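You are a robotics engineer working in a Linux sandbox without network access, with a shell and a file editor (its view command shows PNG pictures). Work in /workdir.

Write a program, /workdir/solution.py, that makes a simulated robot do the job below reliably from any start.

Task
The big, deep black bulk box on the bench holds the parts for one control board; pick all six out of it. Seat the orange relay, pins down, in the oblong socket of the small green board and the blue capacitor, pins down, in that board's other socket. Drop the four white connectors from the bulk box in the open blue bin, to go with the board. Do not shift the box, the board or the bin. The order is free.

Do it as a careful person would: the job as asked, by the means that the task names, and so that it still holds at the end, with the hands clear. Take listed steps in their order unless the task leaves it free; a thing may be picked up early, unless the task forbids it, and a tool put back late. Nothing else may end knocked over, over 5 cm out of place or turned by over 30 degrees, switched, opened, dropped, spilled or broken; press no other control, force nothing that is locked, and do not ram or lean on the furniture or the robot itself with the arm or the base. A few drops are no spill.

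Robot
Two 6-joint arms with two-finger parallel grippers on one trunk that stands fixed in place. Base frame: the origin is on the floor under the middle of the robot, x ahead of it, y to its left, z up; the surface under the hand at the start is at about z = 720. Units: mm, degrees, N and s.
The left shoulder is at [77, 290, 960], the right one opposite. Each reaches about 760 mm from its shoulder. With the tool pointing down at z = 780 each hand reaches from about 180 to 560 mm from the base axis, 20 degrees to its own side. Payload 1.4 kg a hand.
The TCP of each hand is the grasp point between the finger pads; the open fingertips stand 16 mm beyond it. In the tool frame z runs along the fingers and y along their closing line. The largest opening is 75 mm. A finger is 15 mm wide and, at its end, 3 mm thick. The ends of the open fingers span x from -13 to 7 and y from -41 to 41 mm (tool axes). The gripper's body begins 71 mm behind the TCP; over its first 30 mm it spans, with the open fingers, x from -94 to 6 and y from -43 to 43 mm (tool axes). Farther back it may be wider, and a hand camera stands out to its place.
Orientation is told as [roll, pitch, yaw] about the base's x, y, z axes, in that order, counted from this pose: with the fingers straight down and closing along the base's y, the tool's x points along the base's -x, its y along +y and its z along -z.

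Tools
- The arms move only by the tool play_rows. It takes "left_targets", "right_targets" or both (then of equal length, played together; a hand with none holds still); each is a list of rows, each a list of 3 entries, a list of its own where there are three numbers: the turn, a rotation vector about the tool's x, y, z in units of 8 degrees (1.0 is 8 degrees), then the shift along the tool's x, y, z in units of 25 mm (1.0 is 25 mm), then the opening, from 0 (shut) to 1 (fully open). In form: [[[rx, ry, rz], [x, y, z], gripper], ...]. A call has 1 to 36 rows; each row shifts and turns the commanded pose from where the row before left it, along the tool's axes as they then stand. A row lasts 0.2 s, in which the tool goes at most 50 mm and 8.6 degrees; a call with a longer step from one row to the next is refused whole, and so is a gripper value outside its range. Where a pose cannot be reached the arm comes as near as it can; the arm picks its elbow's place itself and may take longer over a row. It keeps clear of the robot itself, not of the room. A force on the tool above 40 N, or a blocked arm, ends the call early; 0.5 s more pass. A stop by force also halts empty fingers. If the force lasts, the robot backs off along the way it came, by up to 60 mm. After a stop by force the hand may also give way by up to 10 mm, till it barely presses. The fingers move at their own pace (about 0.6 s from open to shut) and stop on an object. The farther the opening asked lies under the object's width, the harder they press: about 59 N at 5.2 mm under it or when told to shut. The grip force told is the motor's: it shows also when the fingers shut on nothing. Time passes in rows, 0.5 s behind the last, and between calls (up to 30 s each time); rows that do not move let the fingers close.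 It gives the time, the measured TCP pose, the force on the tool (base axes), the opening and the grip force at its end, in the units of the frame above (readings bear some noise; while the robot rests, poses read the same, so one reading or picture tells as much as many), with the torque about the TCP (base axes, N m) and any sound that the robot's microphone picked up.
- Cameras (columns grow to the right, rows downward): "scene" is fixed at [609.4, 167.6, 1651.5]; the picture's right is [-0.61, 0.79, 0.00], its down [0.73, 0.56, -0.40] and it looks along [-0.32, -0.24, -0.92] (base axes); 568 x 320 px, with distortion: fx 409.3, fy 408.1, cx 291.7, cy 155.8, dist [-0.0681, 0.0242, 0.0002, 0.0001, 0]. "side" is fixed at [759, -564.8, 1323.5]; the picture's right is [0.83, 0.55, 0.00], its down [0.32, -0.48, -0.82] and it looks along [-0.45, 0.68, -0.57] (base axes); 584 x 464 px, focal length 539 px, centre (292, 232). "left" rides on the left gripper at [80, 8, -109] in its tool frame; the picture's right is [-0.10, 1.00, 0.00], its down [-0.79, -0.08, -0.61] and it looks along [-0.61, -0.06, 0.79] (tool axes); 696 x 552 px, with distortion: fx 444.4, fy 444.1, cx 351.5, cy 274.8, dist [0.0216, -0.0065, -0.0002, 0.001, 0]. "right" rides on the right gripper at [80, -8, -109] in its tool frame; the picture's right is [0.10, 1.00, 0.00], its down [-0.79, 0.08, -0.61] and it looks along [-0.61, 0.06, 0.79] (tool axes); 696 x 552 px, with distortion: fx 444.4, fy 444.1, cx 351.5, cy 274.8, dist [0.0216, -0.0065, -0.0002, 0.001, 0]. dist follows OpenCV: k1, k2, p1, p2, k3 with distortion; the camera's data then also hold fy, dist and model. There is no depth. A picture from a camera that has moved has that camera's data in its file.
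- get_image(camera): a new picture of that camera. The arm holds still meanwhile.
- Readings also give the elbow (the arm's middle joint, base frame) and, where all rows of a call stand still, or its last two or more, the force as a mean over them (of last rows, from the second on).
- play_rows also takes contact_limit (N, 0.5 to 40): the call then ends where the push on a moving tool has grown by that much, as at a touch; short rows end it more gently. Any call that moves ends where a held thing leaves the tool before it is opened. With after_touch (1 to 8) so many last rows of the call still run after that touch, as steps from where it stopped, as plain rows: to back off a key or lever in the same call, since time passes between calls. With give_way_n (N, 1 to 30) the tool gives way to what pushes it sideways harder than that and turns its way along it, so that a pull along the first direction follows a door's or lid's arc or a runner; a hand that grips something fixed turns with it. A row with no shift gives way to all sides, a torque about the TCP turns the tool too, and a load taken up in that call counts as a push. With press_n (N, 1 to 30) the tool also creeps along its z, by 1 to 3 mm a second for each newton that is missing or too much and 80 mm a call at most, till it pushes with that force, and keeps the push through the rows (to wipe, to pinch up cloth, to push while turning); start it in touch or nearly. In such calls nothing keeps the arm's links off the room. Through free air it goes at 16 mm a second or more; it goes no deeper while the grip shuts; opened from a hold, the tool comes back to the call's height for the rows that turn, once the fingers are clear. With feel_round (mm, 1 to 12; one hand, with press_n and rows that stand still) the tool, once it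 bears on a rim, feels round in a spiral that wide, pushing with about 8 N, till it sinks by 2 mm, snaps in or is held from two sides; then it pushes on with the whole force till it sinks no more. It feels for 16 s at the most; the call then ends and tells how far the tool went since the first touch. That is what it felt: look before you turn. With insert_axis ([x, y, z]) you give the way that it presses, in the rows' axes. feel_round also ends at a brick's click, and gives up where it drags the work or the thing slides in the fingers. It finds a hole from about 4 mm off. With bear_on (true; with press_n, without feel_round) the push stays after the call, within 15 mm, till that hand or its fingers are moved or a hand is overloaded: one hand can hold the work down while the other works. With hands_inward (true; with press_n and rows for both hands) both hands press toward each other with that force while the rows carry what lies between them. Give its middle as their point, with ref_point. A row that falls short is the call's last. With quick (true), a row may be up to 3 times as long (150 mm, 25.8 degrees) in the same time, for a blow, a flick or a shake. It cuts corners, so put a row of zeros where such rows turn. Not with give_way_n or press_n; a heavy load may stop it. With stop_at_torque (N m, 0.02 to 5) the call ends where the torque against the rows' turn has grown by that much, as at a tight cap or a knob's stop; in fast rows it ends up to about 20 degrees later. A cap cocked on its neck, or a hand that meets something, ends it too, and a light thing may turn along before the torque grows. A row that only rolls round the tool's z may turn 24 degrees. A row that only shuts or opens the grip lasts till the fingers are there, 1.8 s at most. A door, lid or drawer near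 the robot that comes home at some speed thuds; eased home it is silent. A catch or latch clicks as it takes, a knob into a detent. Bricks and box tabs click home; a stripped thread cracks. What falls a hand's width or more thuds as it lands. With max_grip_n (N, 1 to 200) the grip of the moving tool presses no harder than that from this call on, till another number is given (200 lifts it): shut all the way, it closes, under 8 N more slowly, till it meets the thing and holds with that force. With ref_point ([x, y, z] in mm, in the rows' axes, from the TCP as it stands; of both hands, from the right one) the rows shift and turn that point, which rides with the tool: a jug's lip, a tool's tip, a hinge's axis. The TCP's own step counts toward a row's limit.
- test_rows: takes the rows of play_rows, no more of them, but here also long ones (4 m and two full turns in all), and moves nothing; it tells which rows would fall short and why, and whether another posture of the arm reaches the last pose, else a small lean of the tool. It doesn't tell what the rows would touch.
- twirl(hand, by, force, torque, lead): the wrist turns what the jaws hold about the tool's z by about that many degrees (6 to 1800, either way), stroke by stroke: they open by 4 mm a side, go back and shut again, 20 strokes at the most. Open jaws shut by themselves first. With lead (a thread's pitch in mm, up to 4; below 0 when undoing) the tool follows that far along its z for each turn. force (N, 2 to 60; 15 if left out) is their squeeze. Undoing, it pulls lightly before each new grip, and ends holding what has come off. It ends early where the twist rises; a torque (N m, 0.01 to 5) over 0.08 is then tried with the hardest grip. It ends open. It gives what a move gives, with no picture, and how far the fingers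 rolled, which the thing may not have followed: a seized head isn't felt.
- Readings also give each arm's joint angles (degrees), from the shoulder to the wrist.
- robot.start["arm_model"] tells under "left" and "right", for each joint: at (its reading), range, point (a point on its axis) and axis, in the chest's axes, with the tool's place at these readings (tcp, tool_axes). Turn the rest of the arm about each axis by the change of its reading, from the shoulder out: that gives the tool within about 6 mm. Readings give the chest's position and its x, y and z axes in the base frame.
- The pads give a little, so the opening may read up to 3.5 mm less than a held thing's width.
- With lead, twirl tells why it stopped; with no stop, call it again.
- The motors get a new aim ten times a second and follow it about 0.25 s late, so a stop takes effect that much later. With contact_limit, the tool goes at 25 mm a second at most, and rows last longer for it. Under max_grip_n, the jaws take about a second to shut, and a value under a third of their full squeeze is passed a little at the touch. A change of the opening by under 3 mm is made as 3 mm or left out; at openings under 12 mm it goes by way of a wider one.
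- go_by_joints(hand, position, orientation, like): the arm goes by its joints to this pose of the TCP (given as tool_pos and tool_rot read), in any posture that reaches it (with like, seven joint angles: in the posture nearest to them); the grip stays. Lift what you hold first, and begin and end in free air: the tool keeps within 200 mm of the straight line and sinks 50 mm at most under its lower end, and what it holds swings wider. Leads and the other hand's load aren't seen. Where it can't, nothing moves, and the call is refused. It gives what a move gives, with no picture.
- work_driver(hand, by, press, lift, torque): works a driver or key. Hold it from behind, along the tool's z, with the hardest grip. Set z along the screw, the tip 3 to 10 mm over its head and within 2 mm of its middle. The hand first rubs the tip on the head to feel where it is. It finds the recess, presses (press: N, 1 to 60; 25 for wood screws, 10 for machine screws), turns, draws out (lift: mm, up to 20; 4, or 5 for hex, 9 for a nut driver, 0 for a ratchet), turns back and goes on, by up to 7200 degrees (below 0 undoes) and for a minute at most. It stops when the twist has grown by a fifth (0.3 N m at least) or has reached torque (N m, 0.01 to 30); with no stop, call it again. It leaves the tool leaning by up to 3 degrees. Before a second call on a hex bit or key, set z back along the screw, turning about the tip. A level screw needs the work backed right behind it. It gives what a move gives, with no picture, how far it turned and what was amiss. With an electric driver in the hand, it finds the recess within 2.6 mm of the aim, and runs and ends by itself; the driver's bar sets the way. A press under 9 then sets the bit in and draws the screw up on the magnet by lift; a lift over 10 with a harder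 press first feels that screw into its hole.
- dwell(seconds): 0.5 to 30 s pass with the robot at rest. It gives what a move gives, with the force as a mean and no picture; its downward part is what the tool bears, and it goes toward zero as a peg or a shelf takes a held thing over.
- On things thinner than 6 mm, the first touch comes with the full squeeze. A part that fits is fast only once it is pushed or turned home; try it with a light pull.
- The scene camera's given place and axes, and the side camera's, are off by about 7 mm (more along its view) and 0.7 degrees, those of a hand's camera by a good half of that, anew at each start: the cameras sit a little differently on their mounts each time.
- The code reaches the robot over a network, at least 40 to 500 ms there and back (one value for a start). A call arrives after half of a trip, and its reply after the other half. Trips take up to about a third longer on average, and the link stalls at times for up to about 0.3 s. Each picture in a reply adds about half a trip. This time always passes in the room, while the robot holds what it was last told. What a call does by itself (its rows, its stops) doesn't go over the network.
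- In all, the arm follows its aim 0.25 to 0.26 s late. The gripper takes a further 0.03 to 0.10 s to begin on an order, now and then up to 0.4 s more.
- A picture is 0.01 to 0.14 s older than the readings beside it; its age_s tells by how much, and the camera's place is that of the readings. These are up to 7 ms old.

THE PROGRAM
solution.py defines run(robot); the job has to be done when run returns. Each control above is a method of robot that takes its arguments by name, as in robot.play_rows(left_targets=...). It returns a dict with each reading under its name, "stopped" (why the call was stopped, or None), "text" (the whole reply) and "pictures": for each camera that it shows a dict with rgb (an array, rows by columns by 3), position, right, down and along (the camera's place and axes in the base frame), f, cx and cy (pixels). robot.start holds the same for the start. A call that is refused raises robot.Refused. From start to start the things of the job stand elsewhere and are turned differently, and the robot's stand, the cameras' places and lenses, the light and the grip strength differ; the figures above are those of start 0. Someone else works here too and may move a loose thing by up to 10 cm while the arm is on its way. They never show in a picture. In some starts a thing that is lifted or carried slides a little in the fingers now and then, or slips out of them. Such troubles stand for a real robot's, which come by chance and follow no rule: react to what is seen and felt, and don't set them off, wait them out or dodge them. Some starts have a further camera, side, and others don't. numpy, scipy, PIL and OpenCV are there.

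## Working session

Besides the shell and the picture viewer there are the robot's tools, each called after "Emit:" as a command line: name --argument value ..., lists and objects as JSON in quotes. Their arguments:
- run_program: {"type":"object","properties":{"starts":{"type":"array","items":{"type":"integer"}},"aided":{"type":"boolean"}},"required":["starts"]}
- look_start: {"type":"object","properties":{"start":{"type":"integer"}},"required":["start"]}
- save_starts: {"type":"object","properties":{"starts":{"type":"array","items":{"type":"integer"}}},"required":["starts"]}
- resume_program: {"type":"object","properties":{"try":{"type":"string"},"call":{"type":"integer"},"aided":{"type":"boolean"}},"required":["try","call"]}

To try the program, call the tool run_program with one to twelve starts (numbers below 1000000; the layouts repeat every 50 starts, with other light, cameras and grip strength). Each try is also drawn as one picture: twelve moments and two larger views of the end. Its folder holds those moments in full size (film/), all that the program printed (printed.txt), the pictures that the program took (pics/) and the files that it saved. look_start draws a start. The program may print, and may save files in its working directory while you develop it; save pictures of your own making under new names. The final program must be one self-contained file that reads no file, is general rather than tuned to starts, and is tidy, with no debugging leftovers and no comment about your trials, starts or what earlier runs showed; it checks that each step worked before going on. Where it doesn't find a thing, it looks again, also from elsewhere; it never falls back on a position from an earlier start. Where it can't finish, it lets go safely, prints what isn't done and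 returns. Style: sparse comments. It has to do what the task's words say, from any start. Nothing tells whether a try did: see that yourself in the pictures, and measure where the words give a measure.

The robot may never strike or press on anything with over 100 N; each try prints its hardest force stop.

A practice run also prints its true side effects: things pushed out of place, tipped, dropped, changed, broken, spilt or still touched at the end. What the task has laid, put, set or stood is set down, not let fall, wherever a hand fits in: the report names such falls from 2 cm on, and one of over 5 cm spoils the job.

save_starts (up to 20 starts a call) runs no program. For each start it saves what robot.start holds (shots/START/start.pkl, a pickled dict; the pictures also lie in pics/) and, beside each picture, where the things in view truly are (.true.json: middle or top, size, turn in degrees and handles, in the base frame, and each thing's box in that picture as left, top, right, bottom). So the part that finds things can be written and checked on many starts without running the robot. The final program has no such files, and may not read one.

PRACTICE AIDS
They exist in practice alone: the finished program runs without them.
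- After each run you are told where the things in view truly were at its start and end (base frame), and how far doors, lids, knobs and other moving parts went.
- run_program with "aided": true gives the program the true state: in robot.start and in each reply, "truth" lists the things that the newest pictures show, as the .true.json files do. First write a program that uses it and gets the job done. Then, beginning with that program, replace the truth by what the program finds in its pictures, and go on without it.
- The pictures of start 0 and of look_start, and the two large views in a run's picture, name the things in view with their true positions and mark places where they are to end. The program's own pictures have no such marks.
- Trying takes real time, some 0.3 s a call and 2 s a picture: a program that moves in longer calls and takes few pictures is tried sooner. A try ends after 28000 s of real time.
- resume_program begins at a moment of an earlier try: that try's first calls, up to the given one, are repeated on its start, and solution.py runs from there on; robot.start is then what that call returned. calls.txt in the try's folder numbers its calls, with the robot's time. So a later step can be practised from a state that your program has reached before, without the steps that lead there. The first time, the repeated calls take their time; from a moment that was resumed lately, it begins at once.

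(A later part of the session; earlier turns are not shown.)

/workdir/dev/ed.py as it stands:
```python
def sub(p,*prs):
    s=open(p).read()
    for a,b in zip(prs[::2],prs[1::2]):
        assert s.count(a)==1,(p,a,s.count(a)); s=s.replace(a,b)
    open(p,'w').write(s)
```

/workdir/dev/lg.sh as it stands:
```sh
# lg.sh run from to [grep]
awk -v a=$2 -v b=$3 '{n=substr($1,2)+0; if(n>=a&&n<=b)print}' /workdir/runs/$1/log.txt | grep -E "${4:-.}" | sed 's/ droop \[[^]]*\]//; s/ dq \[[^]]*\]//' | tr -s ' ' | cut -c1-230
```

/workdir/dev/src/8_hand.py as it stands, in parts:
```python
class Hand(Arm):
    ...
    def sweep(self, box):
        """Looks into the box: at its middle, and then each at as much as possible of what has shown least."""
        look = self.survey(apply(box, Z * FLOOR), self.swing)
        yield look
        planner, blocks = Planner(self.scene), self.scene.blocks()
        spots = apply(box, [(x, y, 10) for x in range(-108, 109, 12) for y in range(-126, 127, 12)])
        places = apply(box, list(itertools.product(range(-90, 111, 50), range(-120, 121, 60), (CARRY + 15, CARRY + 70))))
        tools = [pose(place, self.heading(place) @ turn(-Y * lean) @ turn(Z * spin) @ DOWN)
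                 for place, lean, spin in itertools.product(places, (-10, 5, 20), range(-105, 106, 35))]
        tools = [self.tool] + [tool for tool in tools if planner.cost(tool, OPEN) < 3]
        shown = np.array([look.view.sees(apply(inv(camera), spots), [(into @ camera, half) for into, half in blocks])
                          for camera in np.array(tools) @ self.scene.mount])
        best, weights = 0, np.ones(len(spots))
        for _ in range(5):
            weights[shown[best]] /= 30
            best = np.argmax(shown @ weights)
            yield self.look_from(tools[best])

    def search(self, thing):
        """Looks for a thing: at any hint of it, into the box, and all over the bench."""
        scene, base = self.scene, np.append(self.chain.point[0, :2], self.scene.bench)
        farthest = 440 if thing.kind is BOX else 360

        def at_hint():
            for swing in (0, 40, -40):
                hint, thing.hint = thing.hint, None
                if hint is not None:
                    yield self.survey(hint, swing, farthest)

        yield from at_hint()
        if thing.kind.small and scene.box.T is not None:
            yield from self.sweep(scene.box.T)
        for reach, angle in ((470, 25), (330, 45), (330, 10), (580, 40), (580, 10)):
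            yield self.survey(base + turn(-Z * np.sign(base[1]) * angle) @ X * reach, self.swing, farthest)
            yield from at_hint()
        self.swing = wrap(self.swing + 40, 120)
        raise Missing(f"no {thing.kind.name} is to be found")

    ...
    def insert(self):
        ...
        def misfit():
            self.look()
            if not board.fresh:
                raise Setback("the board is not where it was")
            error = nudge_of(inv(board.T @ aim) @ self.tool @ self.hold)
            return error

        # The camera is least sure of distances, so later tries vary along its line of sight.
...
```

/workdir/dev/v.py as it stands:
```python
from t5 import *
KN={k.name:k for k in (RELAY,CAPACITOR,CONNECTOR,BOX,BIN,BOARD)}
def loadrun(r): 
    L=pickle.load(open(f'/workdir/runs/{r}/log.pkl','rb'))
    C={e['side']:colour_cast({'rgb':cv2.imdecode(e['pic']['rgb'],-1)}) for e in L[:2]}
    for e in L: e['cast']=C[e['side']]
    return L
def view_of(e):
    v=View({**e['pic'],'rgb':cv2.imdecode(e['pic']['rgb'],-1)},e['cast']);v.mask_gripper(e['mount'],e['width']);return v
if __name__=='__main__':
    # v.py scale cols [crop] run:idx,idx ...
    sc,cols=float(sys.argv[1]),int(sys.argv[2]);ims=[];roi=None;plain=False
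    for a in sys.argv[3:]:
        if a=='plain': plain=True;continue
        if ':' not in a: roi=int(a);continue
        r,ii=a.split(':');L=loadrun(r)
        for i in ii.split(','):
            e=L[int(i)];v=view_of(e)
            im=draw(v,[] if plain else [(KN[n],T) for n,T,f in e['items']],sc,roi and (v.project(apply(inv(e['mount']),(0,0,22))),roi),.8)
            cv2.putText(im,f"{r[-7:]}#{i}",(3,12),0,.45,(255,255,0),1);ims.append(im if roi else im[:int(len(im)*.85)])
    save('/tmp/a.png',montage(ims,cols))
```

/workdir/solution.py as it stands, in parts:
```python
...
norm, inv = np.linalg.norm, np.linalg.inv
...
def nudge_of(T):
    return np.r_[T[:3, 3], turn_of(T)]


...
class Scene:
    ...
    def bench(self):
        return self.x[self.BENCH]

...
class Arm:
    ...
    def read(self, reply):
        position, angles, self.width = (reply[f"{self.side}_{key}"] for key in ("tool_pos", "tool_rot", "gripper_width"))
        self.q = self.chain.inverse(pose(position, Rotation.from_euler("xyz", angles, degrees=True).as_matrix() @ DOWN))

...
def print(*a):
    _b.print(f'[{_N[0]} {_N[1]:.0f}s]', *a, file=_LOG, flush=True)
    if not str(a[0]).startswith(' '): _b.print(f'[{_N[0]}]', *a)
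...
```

Emit:
run_program --starts '[18,104,107,111,122,131]'

```text
start 18: the program ran to its end; ended at 885 s after 465 calls; force stops 0; side effects: none; picture: runs/024_start18/film.png
truly, at the start (base frame, mm): orange relay middle [410.0, 105.0, 736.0], turned -90.0 degrees; green board relay socket top [419.0, -172.0, 728.0], turned -155.0 degrees; blue capacitor middle [470.0, 105.0, 738.0], turned -90.0 degrees; green board capacitor socket top [364.0, -198.0, 728.0], turned -155.0 degrees; white connector middle [470.0, 200.0, 732.0], turned -70.0 degrees; blue parts bin middle [645.0, 10.0, 745.0], turned -90.0 degrees; white connector middle [475.0, 160.0, 732.0], turned -20.0 degrees; white connector middle [415.0, 200.0, 732.0], turned -90.0 degrees; white connector middle [410.0, 160.0, 732.0], turned -45.0 degrees; black bulk box middle [430.0, 160.0, 762.0], turned 0.0 degrees; green control board middle [382.0, -176.0, 727.0], turned -155.0 degrees; parts scale tare button middle [604.0, 285.0, 739.0], slid to -0.0 (shut 0.0, open 2.0); board brush middle [610.0, 180.0, 736.0], turned 0.0 degrees; job card middle [450.0, 500.0, 720.0], turned -90.0 degrees; flux remover spray button middle [720.0, 185.0, 862.0], slid to -0.0 (shut 0.0, open 3.0); flux remover can middle [720.0, 185.0, 785.0], turned -90.0 degrees
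truly, at the end (base frame, mm): orange relay middle [418.0, -172.0, 740.0], turned -155.0 degrees; green board relay socket top [418.0, -173.0, 728.0], turned -155.0 degrees; blue capacitor middle [362.0, -198.0, 742.0], turned -66.0 degrees; green board capacitor socket top [363.0, -198.0, 728.0], turned -155.0 degrees; white connector middle [649.0, 1.0, 733.0], turned 34.0 degrees; blue parts bin middle [645.0, 10.0, 745.0], turned -90.0 degrees; white connector middle [596.0, -7.0, 731.0], turned -3.0 degrees; white connector middle [639.0, -30.0, 732.0], turned -72.0 degrees; white connector middle [649.0, -58.0, 733.0], turned 16.0 degrees; green control board middle [381.0, -176.0, 727.0], turned -155.0 degrees; job card middle [450.0, 500.0, 720.0], turned -90.0 degrees; black bulk box middle [430.0, 160.0, 762.0], turned 0.0 degrees; blue wiping cloth middle [532.0, -542.0, 801.0], its own corners [[410.0, -416.0, 801.0], [405.0, -655.0, 802.0], [647.0, -662.0, 801.0], [651.0, -423.0, 801.0]], 100% lying open; parts scale tare button middle [604.0, 285.0, 739.0], slid to -0.0 (shut 0.0, open 2.0); top cabinet drawer middle [524.0, -540.0, 670.0], slid to 0.0 (shut 0.0, open 420.0); board brush middle [610.0, 180.0, 736.0], turned 0.0 degrees
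truly, parts that move: parts scale tare button slides from 0 (shut) to 2 (open) mm: -0 at the start, -0 to -0 on the way, -0 at the end; flux remover spray button slides from 0 (shut) to 3 (open) mm: -0 at the start, -0 to -0 on the way, -0 at the end; top cabinet drawer slides from 0 (shut) to 420 (open) mm: 0 at the start, 0 to 0 on the way, 0 at the end; print button slides from 0 (shut) to 3 (open) mm: -0 at the start, -0 to -0 on the way, -0 at the end; label printer switch turns from 0 (shut) to 60 (open) degrees: 0 at the start, 0 to 0 on the way, 0 at the end
[15] Setback: the relay is not where it was
[45] WALL left relay [-95.7   2.5 -37.6]
[56] Setback: there is no room by the capacitor
[80] WALL left capacitor [-93.2  46.4 -38.4]
[103] WALL left connector [ 37.2 109.9 -38.8]
[464] review 4 2
[465] real 1299 cpu 80 sim 885 pics 184

start 104: the program ran to its end; ended at 889 s after 383 calls; force stops 0; side effects: none; picture: runs/024_start104/film.png
truly, at the start (base frame, mm): orange relay middle [310.0, 5.0, 736.0], turned -90.0 degrees; green board relay socket top [363.0, -240.0, 728.0], turned -127.0 degrees; blue capacitor middle [370.0, 5.0, 738.0], turned -90.0 degrees; green board capacitor socket top [326.0, -288.0, 728.0], turned -127.0 degrees; white connector middle [370.0, 100.0, 732.0], turned -70.0 degrees; blue parts bin middle [545.0, -90.0, 745.0], turned -90.0 degrees; white connector middle [375.0, 60.0, 732.0], turned -20.0 degrees; white connector middle [315.0, 100.0, 732.0], turned -90.0 degrees; white connector middle [310.0, 60.0, 732.0], turned -45.0 degrees; black bulk box middle [330.0, 60.0, 762.0], turned 0.0 degrees; green control board middle [332.0, -261.0, 727.0], turned -127.0 degrees; board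 brush middle [510.0, 80.0, 736.0], turned 0.0 degrees; parts scale tare button middle [504.0, 185.0, 739.0], slid to -0.0 (shut 0.0, open 2.0); flux remover spray button middle [620.0, 85.0, 862.0], slid to -0.0 (shut 0.0, open 3.0); sponge middle [530.0, -260.0, 736.0]; flux remover can middle [620.0, 85.0, 785.0], turned -90.0 degrees
truly, at the end (base frame, mm): orange relay middle [362.0, -240.0, 740.0], turned -127.0 degrees; green board relay socket top [363.0, -240.0, 728.0], turned -127.0 degrees; blue capacitor middle [326.0, -288.0, 742.0], turned -59.0 degrees; green board capacitor socket top [326.0, -288.0, 728.0], turned -127.0 degrees; white connector middle [521.0, -64.0, 731.0], turned 152.0 degrees; blue parts bin middle [545.0, -90.0, 745.0], turned -90.0 degrees; white connector middle [551.0, -149.0, 731.0], turned -75.0 degrees; white connector middle [544.0, -106.0, 731.0], turned -28.0 degrees; white connector middle [570.0, -155.0, 732.0], turned 105.0 degrees; job card middle [350.0, 400.0, 720.0], turned -90.0 degrees; green control board middle [332.0, -261.0, 727.0], turned -127.0 degrees; sponge middle [530.0, -260.0, 736.0]; blue ink pad middle [350.0, 550.0, 726.0], turned -90.0 degrees; parts scale tare button middle [504.0, 185.0, 739.0], slid to -0.0 (shut 0.0, open 2.0); blue wiping cloth middle [432.0, -642.0, 801.0], its own corners [[309.0, -516.0, 801.0], [305.0, -755.0, 802.0], [546.0, -762.0, 801.0], [551.0, -523.0, 801.0]], 100% lying open; parts scale middle [590.0, 240.0, 729.0], turned -90.0 degrees
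truly, parts that move: parts scale tare button slides from 0 (shut) to 2 (open) mm: -0 at the start, -0 to -0 on the way, -0 at the end; flux remover spray button slides from 0 (shut) to 3 (open) mm: -0 at the start, -0 to -0 on the way, -0 at the end; label printer switch turns from 0 (shut) to 60 (open) degrees: 0 at the start, 0 to 0 on the way, 0 at the end; print button slides from 0 (shut) to 3 (open) mm: -0 at the start, -0 to -0 on the way, -0 at the end; green start button slides from 0 (shut) to 3 (open) mm: -0 at the start, -0 to -0 on the way, -0 at the end
[30] WALL left relay [ 88.9 -19.1 -38.5]
[54] Setback: the hand does not get down into the box
[96] WALL left capacitor [-92.6 -65.6 -38.6]
[119] WALL left connector [-58.8 120.1 -38.6]
[129] Setback: no hand gets at the relay
[134] Setback: no hand gets at the relay
[139] Setback: no hand gets at the relay
[301] Setback: no hand gets at the connector
[306] Setback: no hand gets at the connector
[311] Setback: no hand gets at the connector
[316] Setback: no hand gets at the connector
[321] Setback: no hand gets at the connector
[326] Setback: no hand gets at the connector
[382] review 4 2
[383] real 1230 cpu 76 sim 889 pics 146

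start 107: the program ran to its end; ended at 578 s after 313 calls; force stops 0; side effects: none; picture: runs/024_start107/film.png
truly, at the start (base frame, mm): orange relay middle [310.0, 55.0, 736.0], turned -90.0 degrees; green board relay socket top [318.0, -149.0, 728.0], turned 150.0 degrees; blue capacitor middle [370.0, 55.0, 738.0], turned -90.0 degrees; green board capacitor socket top [265.0, -119.0, 728.0], turned 150.0 degrees; white connector middle [370.0, 150.0, 732.0], turned -70.0 degrees; blue parts bin middle [545.0, -40.0, 745.0], turned -90.0 degrees; white connector middle [375.0, 110.0, 732.0], turned -20.0 degrees; white connector middle [315.0, 150.0, 732.0], turned -90.0 degrees; white connector middle [310.0, 110.0, 732.0], turned -45.0 degrees; black bulk box middle [330.0, 110.0, 762.0], turned 0.0 degrees; green control board middle [293.0, -121.0, 727.0], turned 150.0 degrees; parts scale tare button middle [504.0, 235.0, 739.0], slid to -0.0 (shut 0.0, open 2.0); board brush middle [510.0, 130.0, 736.0], turned 0.0 degrees; flux remover spray button middle [620.0, 135.0, 862.0], slid to -0.0 (shut 0.0, open 3.0); flux remover can middle [620.0, 135.0, 785.0], turned -90.0 degrees; sponge middle [530.0, -210.0, 736.0]
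truly, at the end (base frame, mm): orange relay middle [317.0, -149.0, 740.0], turned 150.0 degrees; green board relay socket top [318.0, -149.0, 728.0], turned 150.0 degrees; blue capacitor middle [264.0, -119.0, 742.0], turned -137.0 degrees; green board capacitor socket top [265.0, -119.0, 728.0], turned 150.0 degrees; white connector middle [548.0, -10.0, 732.0], turned -105.0 degrees; blue parts bin middle [545.0, -40.0, 745.0], turned -90.0 degrees; white connector middle [524.0, 22.0, 732.0], turned 173.0 degrees; white connector middle [542.0, -81.0, 731.0], turned -160.0 degrees; white connector middle [538.0, -45.0, 733.0], turned 65.0 degrees; job card middle [350.0, 450.0, 720.0], turned -90.0 degrees; blue wiping cloth middle [432.0, -592.0, 801.0], its own corners [[309.0, -466.0, 801.0], [305.0, -705.0, 802.0], [546.0, -712.0, 801.0], [551.0, -473.0, 801.0]], 100% lying open; parts scale tare button middle [504.0, 235.0, 739.0], slid to -0.0 (shut 0.0, open 2.0); sponge middle [530.0, -210.0, 736.0]; black bulk box middle [330.0, 109.0, 762.0], turned 0.0 degrees; green control board middle [293.0, -121.0, 727.0], turned 150.0 degrees; blue ink pad middle [350.0, 600.0, 726.0], turned -90.0 degrees
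truly, parts that move: parts scale tare button slides from 0 (shut) to 2 (open) mm: -0 at the start, -0 to -0 on the way, -0 at the end; flux remover spray button slides from 0 (shut) to 3 (open) mm: -0 at the start, -0 to -0 on the way, -0 at the end; top cabinet drawer slides from 0 (shut) to 420 (open) mm: 0 at the start, 0 to 0 on the way, 0 at the end; label printer switch turns from 0 (shut) to 60 (open) degrees: 0 at the start, 0 to 0 on the way, 0 at the end; print button slides from 0 (shut) to 3 (open) mm: -0 at the start, -0 to -0 on the way, -0 at the end
[21] Setback: there is no way to the box
[55] WALL left relay [ 85.2  89.4 -37.6]
[67] Setback: the capacitor is not where it was
[94] WALL left capacitor [ 90.8 -41.7 -38.5]
[117] WALL right connector [ -30.8 -110.1  -38.5]
[312] review 4 2
[313] real 784 cpu 59 sim 578 pics 126

start 111: the program ran to its end; ended at 736 s after 355 calls; force stops 0; side effects: none; picture: runs/024_start111/film.png
truly, at the start (base frame, mm): orange relay middle [310.0, 105.0, 736.0], turned -90.0 degrees; green board relay socket top [287.0, -162.0, 728.0], turned 85.0 degrees; blue capacitor middle [370.0, 105.0, 738.0], turned -90.0 degrees; green board capacitor socket top [292.0, -102.0, 728.0], turned 85.0 degrees; white connector middle [370.0, 200.0, 732.0], turned -70.0 degrees; blue parts bin middle [545.0, 10.0, 745.0], turned -90.0 degrees; white connector middle [375.0, 160.0, 732.0], turned -20.0 degrees; white connector middle [315.0, 200.0, 732.0], turned -90.0 degrees; white connector middle [310.0, 160.0, 732.0], turned -45.0 degrees; black bulk box middle [330.0, 160.0, 762.0], turned 0.0 degrees; green control board middle [302.0, -128.0, 727.0], turned 85.0 degrees; board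 brush middle [510.0, 180.0, 736.0], turned 0.0 degrees; parts scale tare button middle [504.0, 285.0, 739.0], slid to -0.0 (shut 0.0, open 2.0); flux remover spray button middle [620.0, 185.0, 862.0], slid to -0.0 (shut 0.0, open 3.0); flux remover can middle [620.0, 185.0, 785.0], turned -90.0 degrees; sponge middle [530.0, -160.0, 736.0]
truly, at the end (base frame, mm): orange relay middle [288.0, -163.0, 740.0], turned -96.0 degrees; green board relay socket top [287.0, -162.0, 728.0], turned 85.0 degrees; blue capacitor middle [293.0, -102.0, 742.0], turned 112.0 degrees; green board capacitor socket top [292.0, -102.0, 728.0], turned 85.0 degrees; white connector middle [530.0, -22.0, 732.0], turned 65.0 degrees; blue parts bin middle [545.0, 10.0, 745.0], turned -90.0 degrees; white connector middle [551.0, -13.0, 733.0], turned -99.0 degrees; white connector middle [547.0, 14.0, 732.0], turned -9.0 degrees; white connector middle [594.0, -63.0, 731.0], turned 47.0 degrees; blue wiping cloth middle [432.0, -542.0, 801.0], its own corners [[309.0, -416.0, 801.0], [305.0, -655.0, 802.0], [546.0, -662.0, 801.0], [551.0, -423.0, 801.0]], 100% lying open; parts scale tare button middle [504.0, 285.0, 739.0], slid to -0.0 (shut 0.0, open 2.0); job card middle [350.0, 500.0, 720.0], turned -90.0 degrees; black bulk box middle [330.0, 160.0, 762.0], turned 0.0 degrees; green control board middle [302.0, -128.0, 727.0], turned 85.0 degrees; board brush middle [510.0, 180.0, 736.0], turned 0.0 degrees; flux remover spray button middle [620.0, 185.0, 862.0], slid to -0.0 (shut 0.0, open 3.0)
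truly, parts that move: parts scale tare button slides from 0 (shut) to 2 (open) mm: -0 at the start, -0 to -0 on the way, -0 at the end; flux remover spray button slides from 0 (shut) to 3 (open) mm: -0 at the start, -0 to -0 on the way, -0 at the end; top cabinet drawer slides from 0 (shut) to 420 (open) mm: 0 at the start, 0 to 0 on the way, 0 at the end; label printer switch turns from 0 (shut) to 60 (open) degrees: 0 at the start, 0 to 0 on the way, 0 at the end; print button slides from 0 (shut) to 3 (open) mm: -0 at the start, -0 to -0 on the way, -0 at the end
[31] WALL left relay [-67.7 104.1 -38.1]
[49] SLID [ 0.4 -0.1 -1.0  0.0  2.5  0.1]
[59] WALL left capacitor [  38.2 -112.9  -38.2]
[83] WALL right connector [ 92.3 -44.6 -39.8]
[354] review 4 2
[355] real 983 cpu 52 sim 736 pics 142

start 122: the program ran to its end; ended at 764 s after 464 calls; force stops 0; side effects: none; picture: runs/024_start122/film.png
truly, at the start (base frame, mm): orange relay middle [360.0, 55.0, 736.0], turned -90.0 degrees; green board relay socket top [423.0, -91.0, 728.0], turned -77.0 degrees; blue capacitor middle [420.0, 55.0, 738.0], turned -90.0 degrees; green board capacitor socket top [436.0, -150.0, 728.0], turned -77.0 degrees; white connector middle [420.0, 150.0, 732.0], turned -70.0 degrees; blue parts bin middle [595.0, -40.0, 745.0], turned -90.0 degrees; white connector middle [425.0, 110.0, 732.0], turned -20.0 degrees; white connector middle [365.0, 150.0, 732.0], turned -90.0 degrees; white connector middle [360.0, 110.0, 732.0], turned -45.0 degrees; black bulk box middle [380.0, 110.0, 762.0], turned 0.0 degrees; green control board middle [419.0, -128.0, 727.0], turned -77.0 degrees; board brush middle [560.0, 130.0, 736.0], turned 0.0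 degrees; parts scale tare button middle [554.0, 235.0, 739.0], slid to -0.0 (shut 0.0, open 2.0); sponge middle [580.0, -210.0, 736.0]; flux remover spray button middle [670.0, 135.0, 862.0], slid to -0.0 (shut 0.0, open 3.0); job card middle [400.0, 450.0, 720.0], turned -90.0 degrees
truly, at the end (base frame, mm): orange relay middle [424.0, -91.0, 740.0], turned 103.0 degrees; green board relay socket top [423.0, -91.0, 728.0], turned -77.0 degrees; blue capacitor middle [283.0, 112.0, 733.0], turned 164.0 degrees; green board capacitor socket top [436.0, -150.0, 728.0], turned -77.0 degrees; white connector middle [555.0, -35.0, 733.0], turned -103.0 degrees; blue parts bin middle [595.0, -40.0, 745.0], turned -90.0 degrees; white connector middle [583.0, -81.0, 732.0], turned -106.0 degrees; white connector middle [607.0, -66.0, 731.0], turned -127.0 degrees; white connector middle [584.0, 0.0, 732.0], turned 90.0 degrees; job card middle [400.0, 450.0, 720.0], turned -90.0 degrees; blue wiping cloth middle [482.0, -592.0, 801.0], its own corners [[359.0, -466.0, 801.0], [355.0, -705.0, 802.0], [596.0, -712.0, 801.0], [601.0, -473.0, 801.0]], 100% lying open; black bulk box middle [379.0, 110.0, 762.0], turned 0.0 degrees; parts scale tare button middle [554.0, 235.0, 739.0], slid to -0.0 (shut 0.0, open 2.0); green control board middle [419.0, -128.0, 727.0], turned -77.0 degrees; blue ink pad middle [400.0, 600.0, 726.0], turned -90.0 degrees; sponge middle [580.0, -210.0, 736.0]
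truly, parts that move: parts scale tare button slides from 0 (shut) to 2 (open) mm: -0 at the start, -0 to -0 on the way, -0 at the end; flux remover spray button slides from 0 (shut) to 3 (open) mm: -0 at the start, -0 to -0 on the way, -0 at the end; top cabinet drawer slides from 0 (shut) to 420 (open) mm: 0 at the start, 0 to 0 on the way, 0 at the end; print button slides from 0 (shut) to 3 (open) mm: -0 at the start, -0 to -0 on the way, -0 at the end; label printer switch turns from 0 (shut) to 60 (open) degrees: 0 at the start, 0 to 0 on the way, 0 at the end
[30] WALL right relay [-93.2 -36.8 -37.8]
[55] WALL left capacitor [-90.8  23.7 -39.9]
[79] WALL right connector [-92.1  39.4 -38.5]
[100] SLID [-0.8  1.2 -3.6  4.1  1.9 -6.4]
[137] Setback: the board is not where it was
[187] Setback: no hand gets at the capacitor
[192] Setback: no hand gets at the capacitor
[197] Setback: no hand gets at the capacitor
[202] Setback: no hand gets at the capacitor
[207] Setback: no hand gets at the capacitor
[212] Setback: no hand gets at the capacitor
[217] Setback: no hand gets at the capacitor
[222] Setback: no hand gets at the capacitor
[227] Setback: no hand gets at the capacitor
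[361] review 4 1
[364] Setback: no hand gets at the capacitor
[369] Setback: no hand gets at the capacitor
[374] Setback: no hand gets at the capacitor
[379] Setback: no hand gets at the capacitor
[384] Setback: no hand gets at the capacitor
[389] Setback: no hand gets at the capacitor
[394] Setback: no hand gets at the capacitor
[399] Setback: no hand gets at the capacitor
[404] Setback: no hand gets at the capacitor
[412] review 4 1
[415] Setback: no hand gets at the capacitor
[420] Setback: no hand gets at the capacitor
[425] Setback: no hand gets at the capacitor
[430] Setback: no hand gets at the capacitor
[435] Setback: no hand gets at the capacitor
[440] Setback: no hand gets at the capacitor
[445] Setback: no hand gets at the capacitor
[450] Setback: no hand gets at the capacitor
[455] Setback: no hand gets at the capacitor
[463] review 4 1
[464] Not done: 1 x capacitor not in place (no hand gets at the capacitor).
[464] real 1057 cpu 63 sim 764 pics 159

start 131: the program ran to its end; ended at 815 s after 382 calls; force stops 0; side effects: none; picture: runs/024_start131/film.png
truly, at the start (base frame, mm): orange relay middle [310.0, 105.0, 736.0], turned -90.0 degrees; green board relay socket top [299.0, -133.0, 728.0], turned -13.0 degrees; blue capacitor middle [370.0, 105.0, 738.0], turned -90.0 degrees; green board capacitor socket top [357.0, -147.0, 728.0], turned -13.0 degrees; white connector middle [370.0, 200.0, 732.0], turned -70.0 degrees; blue parts bin middle [545.0, 10.0, 745.0], turned -90.0 degrees; white connector middle [375.0, 160.0, 732.0], turned -20.0 degrees; white connector middle [315.0, 200.0, 732.0], turned -90.0 degrees; white connector middle [310.0, 160.0, 732.0], turned -45.0 degrees; green control board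 middle [330.0, -153.0, 727.0], turned -13.0 degrees; black bulk box middle [330.0, 160.0, 762.0], turned 0.0 degrees; parts scale tare button middle [504.0, 285.0, 739.0], slid to -0.0 (shut 0.0, open 2.0); flux remover spray button middle [620.0, 185.0, 862.0], slid to -0.0 (shut 0.0, open 3.0); board brush middle [510.0, 180.0, 736.0], turned 0.0 degrees; sponge middle [530.0, -160.0, 736.0]; job card middle [350.0, 500.0, 720.0], turned -90.0 degrees
truly, at the end (base frame, mm): orange relay middle [299.0, -133.0, 740.0], turned 167.0 degrees; green board relay socket top [299.0, -133.0, 728.0], turned -13.0 degrees; blue capacitor middle [357.0, -146.0, 742.0], turned 100.0 degrees; green board capacitor socket top [357.0, -147.0, 728.0], turned -13.0 degrees; white connector middle [524.0, -32.0, 733.0], turned -54.0 degrees; blue parts bin middle [545.0, 10.0, 745.0], turned -90.0 degrees; white connector middle [524.0, 22.0, 731.0], turned -107.0 degrees; white connector middle [555.0, 67.0, 732.0], turned 7.0 degrees; white connector middle [543.0, -33.0, 733.0], turned 39.0 degrees; blue wiping cloth middle [432.0, -542.0, 801.0], its own corners [[310.0, -416.0, 801.0], [305.0, -655.0, 802.0], [547.0, -662.0, 801.0], [551.0, -423.0, 801.0]], 100% lying open; parts scale tare button middle [504.0, 285.0, 739.0], slid to -0.0 (shut 0.0, open 2.0); job card middle [350.0, 500.0, 720.0], turned -90.0 degrees; black bulk box middle [330.0, 160.0, 762.0], turned 0.0 degrees; green control board middle [330.0, -153.0, 727.0], turned -13.0 degrees; board brush middle [510.0, 180.0, 736.0], turned 0.0 degrees; flux remover spray button middle [620.0, 185.0, 862.0], slid to -0.0 (shut 0.0, open 3.0)
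truly, parts that move: parts scale tare button slides from 0 (shut) to 2 (open) mm: -0 at the start, -0 to -0 on the way, -0 at the end; flux remover spray button slides from 0 (shut) to 3 (open) mm: -0 at the start, -0 to -0 on the way, -0 at the end; top cabinet drawer slides from 0 (shut) to 420 (open) mm: 0 at the start, 0 to 0 on the way, 0 at the end; print button slides from 0 (shut) to 3 (open) mm: -0 at the start, -0 to -0 on the way, -0 at the end; label printer switch turns from 0 (shut) to 60 (open) degrees: 0 at the start, 0 to 0 on the way, 0 at the end
[15] Setback: the relay is not where it was
[39] WALL left relay [-97.1 -42.2 -38.5]
[63] WALL left capacitor [  3.1 117.6 -38.6]
[89] Setback: the hand does not get down into the box
[126] WALL left connector [  45.7 -111.8  -38.6]
[381] review 4 2
[382] real 1175 cpu 59 sim 815 pics 150
```

```bash
cd /workdir/runs; grep -H -E "slipped out|SLID|leaves|left the|REPLY" */log.txt | cut -c1-200 | head -50; cd ../dev; bash lg.sh 024_start122 30 58 | grep -v move | cut -c1-200;  bash lg.sh 024_start122 180 192 | grep -v move | cut -c1-200
```

```text
008_start1/log.txt:[1 3s] REPLY None {"right joints allow a turn about the tool's z of": [120.0, -120.0]}
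008_start1/log.txt:[3 8s] REPLY None {"left joints allow a turn about the tool's z of": [120.0, -120.0]}
008_start1/log.txt:[5 15s] REPLY None {"right joints allow a turn about the tool's z of": [120.0, -120.0]}
008_start1/log.txt:[7 17s] REPLY None {"right joints allow a turn about the tool's z of": [120.0, -120.0]}
008_start1/log.txt:[9 20s] REPLY None {"right joints allow a turn about the tool's z of": [160.0, -70.0]}
008_start1/log.txt:[11 23s] REPLY None {"right joints allow a turn about the tool's z of": [160.0, -70.0]}
008_start1/log.txt:[13 25s] REPLY None {"right joints allow a turn about the tool's z of": [160.0, -80.0]}
008_start1/log.txt:[15 28s] REPLY None {"right joints allow a turn about the tool's z of": [160.0, -80.0]}
008_start1/log.txt:[17 29s] REPLY None {'left_mean force': [-1.21, -0.88, -1.03], 'right_mean force': [0.28, -0.49, 1.58], "right joints allow a turn about the tool's z of": [160.0, -80.0]}
008_start1/log.txt:[18 31s] REPLY None {"right joints allow a turn about the tool's z of": [160.0, -80.0]}
008_start1/log.txt:[20 34s] REPLY None {"right joints allow a turn about the tool's z of": [160.0, -80.0]}
008_start1/log.txt:[21 40s] REPLY None {"right joints allow a turn about the tool's z of": [70.0, -170.0]}
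008_start1/log.txt:[23 42s] REPLY None {"right joints allow a turn about the tool's z of": [70.0, -170.0]}
008_start1/log.txt:[25 44s] REPLY None {"right joints allow a turn about the tool's z of": [70.0, -170.0]}
008_start1/log.txt:[27 47s] REPLY None {"right joints allow a turn about the tool's z of": [70.0, -170.0]}
008_start1/log.txt:[29 50s] REPLY None {"right joints allow a turn about the tool's z of": [70.0, -170.0]}
008_start1/log.txt:[31 52s] REPLY None {"right joints allow a turn about the tool's z of": [70.0, -170.0]}
008_start1/log.txt:[33 55s] REPLY None {"right joints allow a turn about the tool's z of": [70.0, -170.0]}
008_start1/log.txt:[35 58s] REPLY None {"right joints allow a turn about the tool's z of": [70.0, -170.0]}
008_start1/log.txt:[37 60s] REPLY None {'left_mean force': [-0.93, -0.3, -0.39], 'right_mean force': [-0.47, -0.87, 2.69], "right joints allow a turn about the tool's z of": [70.0, -170.0]}
008_start1/log.txt:[38 62s] REPLY None {"right joints allow a turn about the tool's z of": [70.0, -170.0]}
008_start1/log.txt:[40 65s] REPLY None {"right joints allow a turn about the tool's z of": [70.0, -170.0]}
008_start1/log.txt:[41 72s] REPLY None {"right joints allow a turn about the tool's z of": [30.0, -10.0]}
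008_start1/log.txt:[43 75s] REPLY None {"right joints allow a turn about the tool's z of": [50.0, -10.0]}
008_start1/log.txt:[45 77s] REPLY None {"right joints allow a turn about the tool's z of": [50.0, -20.0]}
008_start1/log.txt:[47 80s] REPLY None {"right joints allow a turn about the tool's z of": [50.0, -20.0]}
008_start1/log.txt:[49 82s] REPLY None {'left_mean force': [-0.77, -0.43, -0.16], 'right_mean force': [-0.96, -0.48, 1.66], "right joints allow a turn about the tool's z of": [50.0, -20.0]}
008_start1/log.txt:[50 84s] REPLY None {"right joints allow a turn about the tool's z of": [50.0, -20.0]}
008_start1/log.txt:[52 86s] REPLY None {"right joints allow a turn about the tool's z of": [30.0, -20.0]}
008_start1/log.txt:[53 94s] REPLY None {"right joints allow a turn about the tool's z of": [60.0, -180.0]}
008_start1/log.txt:[54 96s] REPLY None {"right joints allow a turn about the tool's z of": [40.0, -200.0]}
008_start1/log.txt:[56 99s] REPLY None {"right joints allow a turn about the tool's z of": [40.0, -200.0]}
008_start1/log.txt:[58 101s] REPLY None {"right joints allow a turn about the tool's z of": [40.0, -200.0]}
008_start1/log.txt:[60 104s] REPLY None {"right joints allow a turn about the tool's z of": [40.0, -200.0]}
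008_start1/log.txt:[62 106s] REPLY None {"right joints allow a turn about the tool's z of": [40.0, -200.0]}
008_start1/log.txt:[64 109s] REPLY None {"right joints allow a turn about the tool's z of": [40.0, -200.0]}
008_start1/log.txt:[66 112s] REPLY None {"right joints allow a turn about the tool's z of": [40.0, -200.0]}
008_start1/log.txt:[68 115s] REPLY None {"right joints allow a turn about the tool's z of": [40.0, -200.0]}
008_start1/log.txt:[70 118s] REPLY None {"right joints allow a turn about the tool's z of": [40.0, -200.0]}
008_start1/log.txt:[72 119s] REPLY None {'left_mean force': [-0.19, -0.23, -0.23], 'right_mean force': [0.45, 0.22, 1.58], "right joints allow a turn about the tool's z of": [40.0, -200.0]}
008_start1/log.txt:[73 122s] REPLY None {"right joints allow a turn about the tool's z of": [40.0, -200.0]}
008_start1/log.txt:[75 124s] REPLY None {"right joints allow a turn about the tool's z of": [40.0, -200.0]}
008_start1/log.txt:[76 128s] REPLY None {"right joints allow a turn about the tool's z of": [120.0, -120.0]}
008_start1/log.txt:[77 132s] REPLY None {"left joints allow a turn about the tool's z of": [120.0, -120.0]}
008_start1/log.txt:[79 135s] REPLY None {"left joints allow a turn about the tool's z of": [120.0, -120.0]}
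008_start1/log.txt:[81 139s] REPLY None {"left joints allow a turn about the tool's z of": [120.0, -120.0]}
012_start10/log.txt:[35 60s] SLID 0.7338883487664939 0.9538933716031219 [-1.5  0.6  2.6  1.3 -1.7  1.0]
012_start11/log.txt:[29 61s] SLID 0.8370829511889972 0.9595016532625499 [-0.5 -0.1 -2.4 -0.0  1.4 -0.3]
012_start11/log.txt:[47 92s] SLID 0.7667337497260824 0.9111875901160045 [-3.4  0.4  4.6  0.5 -1.8  0.1]
012_start11/log.txt:[49 94s] SLID 0.5507795600935769 0.97435894052858 [ 3.3 -0.3 -4.7 -0.3  1.9 -0.2]
[30 51s] WALL right relay [-93.2 -36.8 -37.8]
[30 51s] look#12 r [ 271.2 68.7 779.6] cap:100/25/2 con:54/28/3 con*:5/100/1 con*:4/22/0
[34 64s] plan l capacitor [ 419.9 79.2 738.4] up 1.0 cost 0.5
[34 64s] look#13 l [ 194.9 140.3 923.0] box:58/52/5 cap*:86/84/2 con*:94/100/0 con*:92/100/1 con*:91/100/0 con*:96/100/0 con*:50/55/0
[36 71s] look#14 l [ 412.5 81.8 866.5] cap:8/100/2 cap*:10/100/1 con:95/90/21 con:97/100/7 con:98/100/5 con:90/75/7 rel*:98/60/4 cap*:96/100/3 con*:1/100/0
[38 74s] look#15 l [ 420.4 71.4 808.8] cap:98/100/4 con:91/100/0 con:92/100/2 con:86/100/1 con:70/60/1 rel*:99/46/0 con*:10/100/0 con*:2/100/0 con*:19/50/0
[40 77s] look#16 l [ 420.1 70.0 775.9] cap:98/100/1 con:91/53/0 con:91/100/1 con:80/100/1 con:64/68/0 con*:95/36/0 con*:17/100/0 con*:18/75/0
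[42 80s] look#17 l [ 419.1 69.5 752.2] cap:94/100/16 con:93/23/3 con:92/100/1 con:74/100/1 con:46/36/3 con*:66/71/0 con*:22/40/0 con*:1/99/0
[45 84s] look#18 l [ 421.5 68.0 771.0] con:91/34/1 con:76/100/1 con:73/100/2 hold 98/54 w16.6 [-3.2 -0.2 15.1] d[ 0.3 -0.2 -0.2 0.1 0.0 0.0]
[48 92s] look#19 l [ 283.1 146.6 858.2] con:88/74/1 con:96/45/2 box:79/56/3 hold 98/54 w16.6 [-3.2 -0.3 15.1] d[ 0.0 -0.1 -0.0 -0.0 0.0 0.0]
[50 95s] look#20 l [ 283.0 148.8 776.1] con:94/28/4 hold 50/54 w16.6 [-3.2 -0.3 15.1] d[ 0.0 0.0 0.0 -0.0 0.0 0.0]
[52 98s] look#21 l [ 283.1 148.6 752.9] hold 0/54 w16.6 [-3.2 -0.3 15.1] d[ 0.0 0.0 0.0 -0.0 0.0 0.0]
[55 102s] WALL left capacitor [-90.8 23.7 -39.9]
[55 102s] plan l connector [ 419.0 165.2 732.7] up 1.0 cost inf
[55 102s] plan l connector [ 424.7 125.5 733.1] up 1.0 cost inf
[55 102s] plan l connector [ 360.2 124.4 732.7] up 1.0 cost inf
[55 102s] plan l connector [ 364.2 164.2 732.6] up 1.0 cost inf
[55 102s] look#22 l [ 287.6 145.3 784.9] con:92/38/3 con:90/59/7 con:93/93/1 con:95/50/0 con*:52/27/0
[57 111s] plan r connector [ 405.7 145.2 727.5] up 1.0 cost 15.2
[57 111s] plan r connector [ 410.4 105.4 727.6] up 1.0 cost 6.4
[57 111s] plan r connector [ 351.2 146.1 727.3] up 1.0 cost inf
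[57 111s] plan r connector [ 345.8 106.3 727.3] up 1.0 cost 2.5
[180 325s] look#71 r [406.5 -95.1 753.5] boa:96/47/1 hold 98/37 w13.9 [-1.4 -0.3 14.3] d[-0.0 -0.0 0.1 -0.0 0.0 0.0]
[183 329s] plan r capacitor [ 268.3 106.3 731.1] up 0.0 cost inf
[183 329s] look#72 r [407.8 -94.3 784.6] boa:95/76/3 rel:99/90/2
[185 336s] plan l capacitor [ 281.1 125.0 733.5] up 0.0 cost inf
[186 338s] plan r capacitor [ 268.3 106.3 731.1] up 0.0 cost inf
[186 338s] plan r capacitor [ 268.3 106.3 731.1] up 0.0 cost inf
[187 339s] plan l capacitor [ 281.1 125.0 733.5] up 0.0 cost inf
[187 339s] Setback: no hand gets at the capacitor
[188 339s] look#73 l [ 331.3 362.7 962.0] con:93/100/2 con:87/100/2 con:94/100/2 con:97/43/2 box:98/26/1
[189 341s] plan r capacitor [ 268.3 106.3 731.1] up 0.0 cost inf
[190 343s] plan l capacitor [ 280.4 125.8 733.8] up 0.0 cost inf
[191 344s] plan r capacitor [ 268.3 106.3 731.1] up 0.0 cost inf
[191 344s] plan r capacitor [ 268.3 106.3 731.1] up 0.0 cost inf
[192 346s] plan l capacitor [ 280.4 125.8 733.8] up 0.0 cost inf
[192 346s] Setback: no hand gets at the capacitor
```

```bash
cd /workdir/runs; grep -H -E "slipped out|REPLY" 01[1-9]*/log.txt 02*/log.txt | cut -c1-200 | head -30; cd ../dev; python v.py 0.6 3 024_start122:19,20,21,22,23,24; diff -rq src_023 src
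```

```text
012_start18/log.txt:[364 646s] REPLY stopped in row 8 (right hand): the held thing left the tool; the commanded pose is now the measured one []
012_start6/log.txt:[47 98s] REPLY stopped in row 8 (right hand): the held thing left the tool; the commanded pose is now the measured one []
018_start54/log.txt:[31 66s] REPLY None ['heard: thud']
018_start54/log.txt:[45 98s] REPLY None ['heard: thud']
018_start62/log.txt:[22 44s] REPLY None ['heard: thud']
018_start62/log.txt:[36 74s] REPLY None ['heard: thud']
018_start63/log.txt:[23 61s] REPLY None ['heard: thud']
018_start63/log.txt:[45 114s] REPLY None ['heard: thud']
020_start20/log.txt:[513 1183s] REPLY None ['heard: thud']
020_start22/log.txt:[69 124s] REPLY None ['heard: thud']
020_start22/log.txt:[165 306s] REPLY None ['heard: thud']
020_start23/log.txt:[38 89s] REPLY None ['heard: thud']
020_start23/log.txt:[84 176s] REPLY None ['heard: thud']
020_start24/log.txt:[22 52s] REPLY None ['heard: thud']
020_start24/log.txt:[206 464s] REPLY None ['heard: thud']
020_start25/log.txt:[35 71s] REPLY None ['heard: thud, thud']
020_start25/log.txt:[76 143s] REPLY None ['heard: thud']
020_start25/log.txt:[130 229s] REPLY None ['heard: thud']
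020_start26/log.txt:[21 41s] REPLY stopped in row 8 (right hand): the held thing left the tool; the commanded pose is now the measured one []
020_start26/log.txt:[118 287s] REPLY None ['heard: thud']
020_start26/log.txt:[210 452s] REPLY None ['heard: thud']
022_start58/log.txt:[20 45s] REPLY None ['heard: thud']
022_start58/log.txt:[111 202s] REPLY None ['heard: thud']
022_start70/log.txt:[146 245s] REPLY None ['heard: thud']
022_start72/log.txt:[150 269s] REPLY None ['heard: thud']
022_start74/log.txt:[66 124s] REPLY None ['heard: thud']
022_start74/log.txt:[137 248s] REPLY None ['heard: thud']
022_start74/log.txt:[379 705s] REPLY stopped in row 7 (left hand): the held thing left the tool; the commanded pose is now the measured one []
022_start76/log.txt:[23 56s] REPLY None ['heard: thud']
022_start76/log.txt:[263 615s] REPLY None ['heard: thud']
Files src_023/7_plan.py and src/7_plan.py differ
Files src_023/8_hand.py and src/8_hand.py differ
```

View /tmp/a.png

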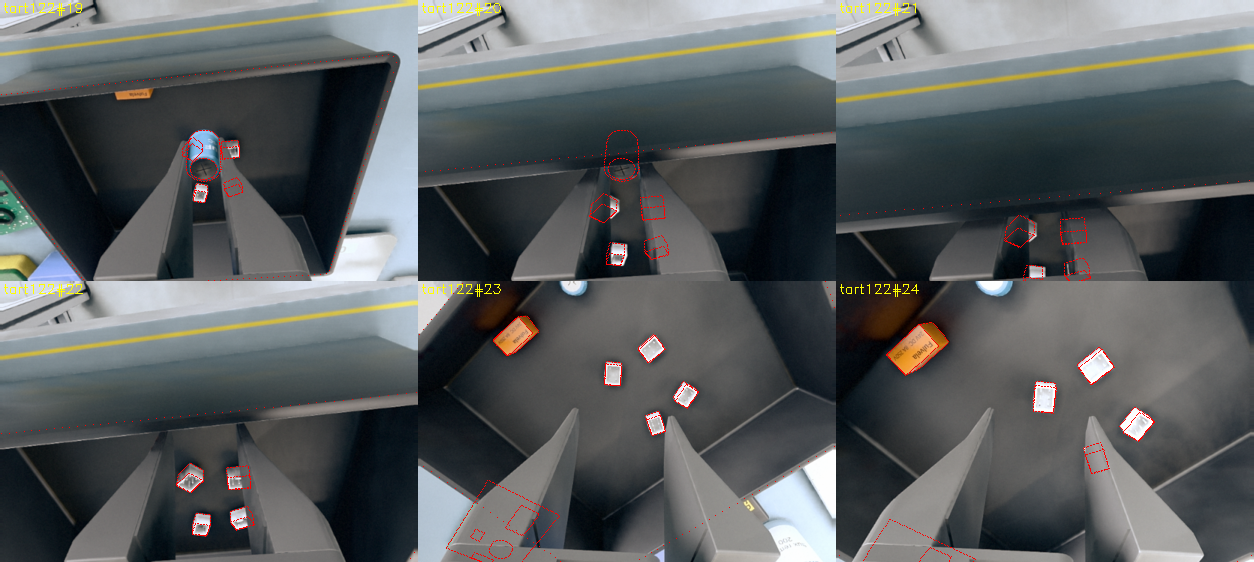

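```bash
cd /workdir/dev; python - <<'E'
from ed import *
sub('src/8_hand.py','''            error = nudge_of(inv(board.T @ aim) @ self.tool @ self.hold)
            return error
''','''            return nudge_of(inv(board.T @ aim) @ self.tool @ self.hold)
''','''"""Looks into the box: at its middle, and then each at as much as possible of what has shown least."""''',
'''"""Yield looks into the box: first at its middle, then at the parts of its floor that have shown least."""''',
'''"""Looks for a thing: at any hint of it, into the box, and all over the bench."""''',
'''"""Yield looks for a thing: at any hint of it, into the box, and all over the bench."""''')
E
bash build.sh; cp -r src src_025; cd ..; wc solution.py; awk 'length>124{print FILENAME": "FNR": "length}' solution.py; python - <<'E'
import ast,re,collections
s=open('/workdir/solution.py').read();t=ast.parse(s)
names=collections.Counter(re.findall(r'[A-Za-z_]\w*',s))
for n in ast.walk(t):
    if isinstance(n,(ast.FunctionDef,ast.ClassDef)) and names[n.name]<2: print('unused def',n.name)
    if isinstance(n,ast.Name) and isinstance(n.ctx,ast.Store) and names[n.id]<2: print('unused name',n.id)
    if isinstance(n,ast.Attribute) and isinstance(n.ctx,ast.Store):
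        if not any(isinstance(m,ast.Attribute) and m.attr==n.attr and isinstance(m.ctx,ast.Load) for m in ast.walk(t)): print('unused attr',n.attr)
    if isinstance(n,ast.FunctionDef):
        loads={m.id for m in ast.walk(n) if isinstance(m,ast.Name) and isinstance(m.ctx,ast.Load)}
        for m in ast.walk(n):
            if isinstance(m,ast.Name) and isinstance(m.ctx,ast.Store) and m.id not in loads and m.id!='_': print('unused local',n.name,m.id)
        for a in n.args.args:
            if a.arg not in loads and a.arg!='self': print('unused arg',n.name,a.arg)
E
grep -n -E "print\(|open\(|pickle|truth|#" solution.py
```

```text
 1337  8200 66026 solution.py
solution.py: 470: 125
solution.py: 621: 126
solution.py: 665: 127
solution.py: 909: 125
unused def run
106:ROCKING = 3  # a board with a foot over the bench's edge tilts under load
130:# The gripper in tool axes; a finger's y counts from its pad.
132:GAP, CARRY = 17, 140  # opening beyond a part's width; height of the tool over the bench on its way
136:FINGER_SECTIONS = np.array([(TIP, -5, 6, 3), (-12.5, -31, 6, 8), (-27, -48, 6, 14), (-55, -48, 6, 25)])  # z, x from, to, y
244:        if shows_base:  # the black base stands out against the part's colour only
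470:    KINDS = [BOARD, RELAY, CAPACITOR] + [CONNECTOR] * 5 + [BOX, BIN]  # a spare connector, lest a false find block a true one
778:        cocking = 1 / 3 if kind is CONNECTOR else width / 18  # a rolled or skewed hand may hold a part awry
797:        if scene.board.T is not None:  # furniture may stand beyond the board's end of the bench
800:        if scene.bin.T is not None:  # tall things may stand at the back of the bench
1114:        # The camera is least sure of distances, so later tries vary along its line of sight.
1333:            print(f"Not done: {self.to_do(kind)} x {kind.name} not in place ({reason}).")
```

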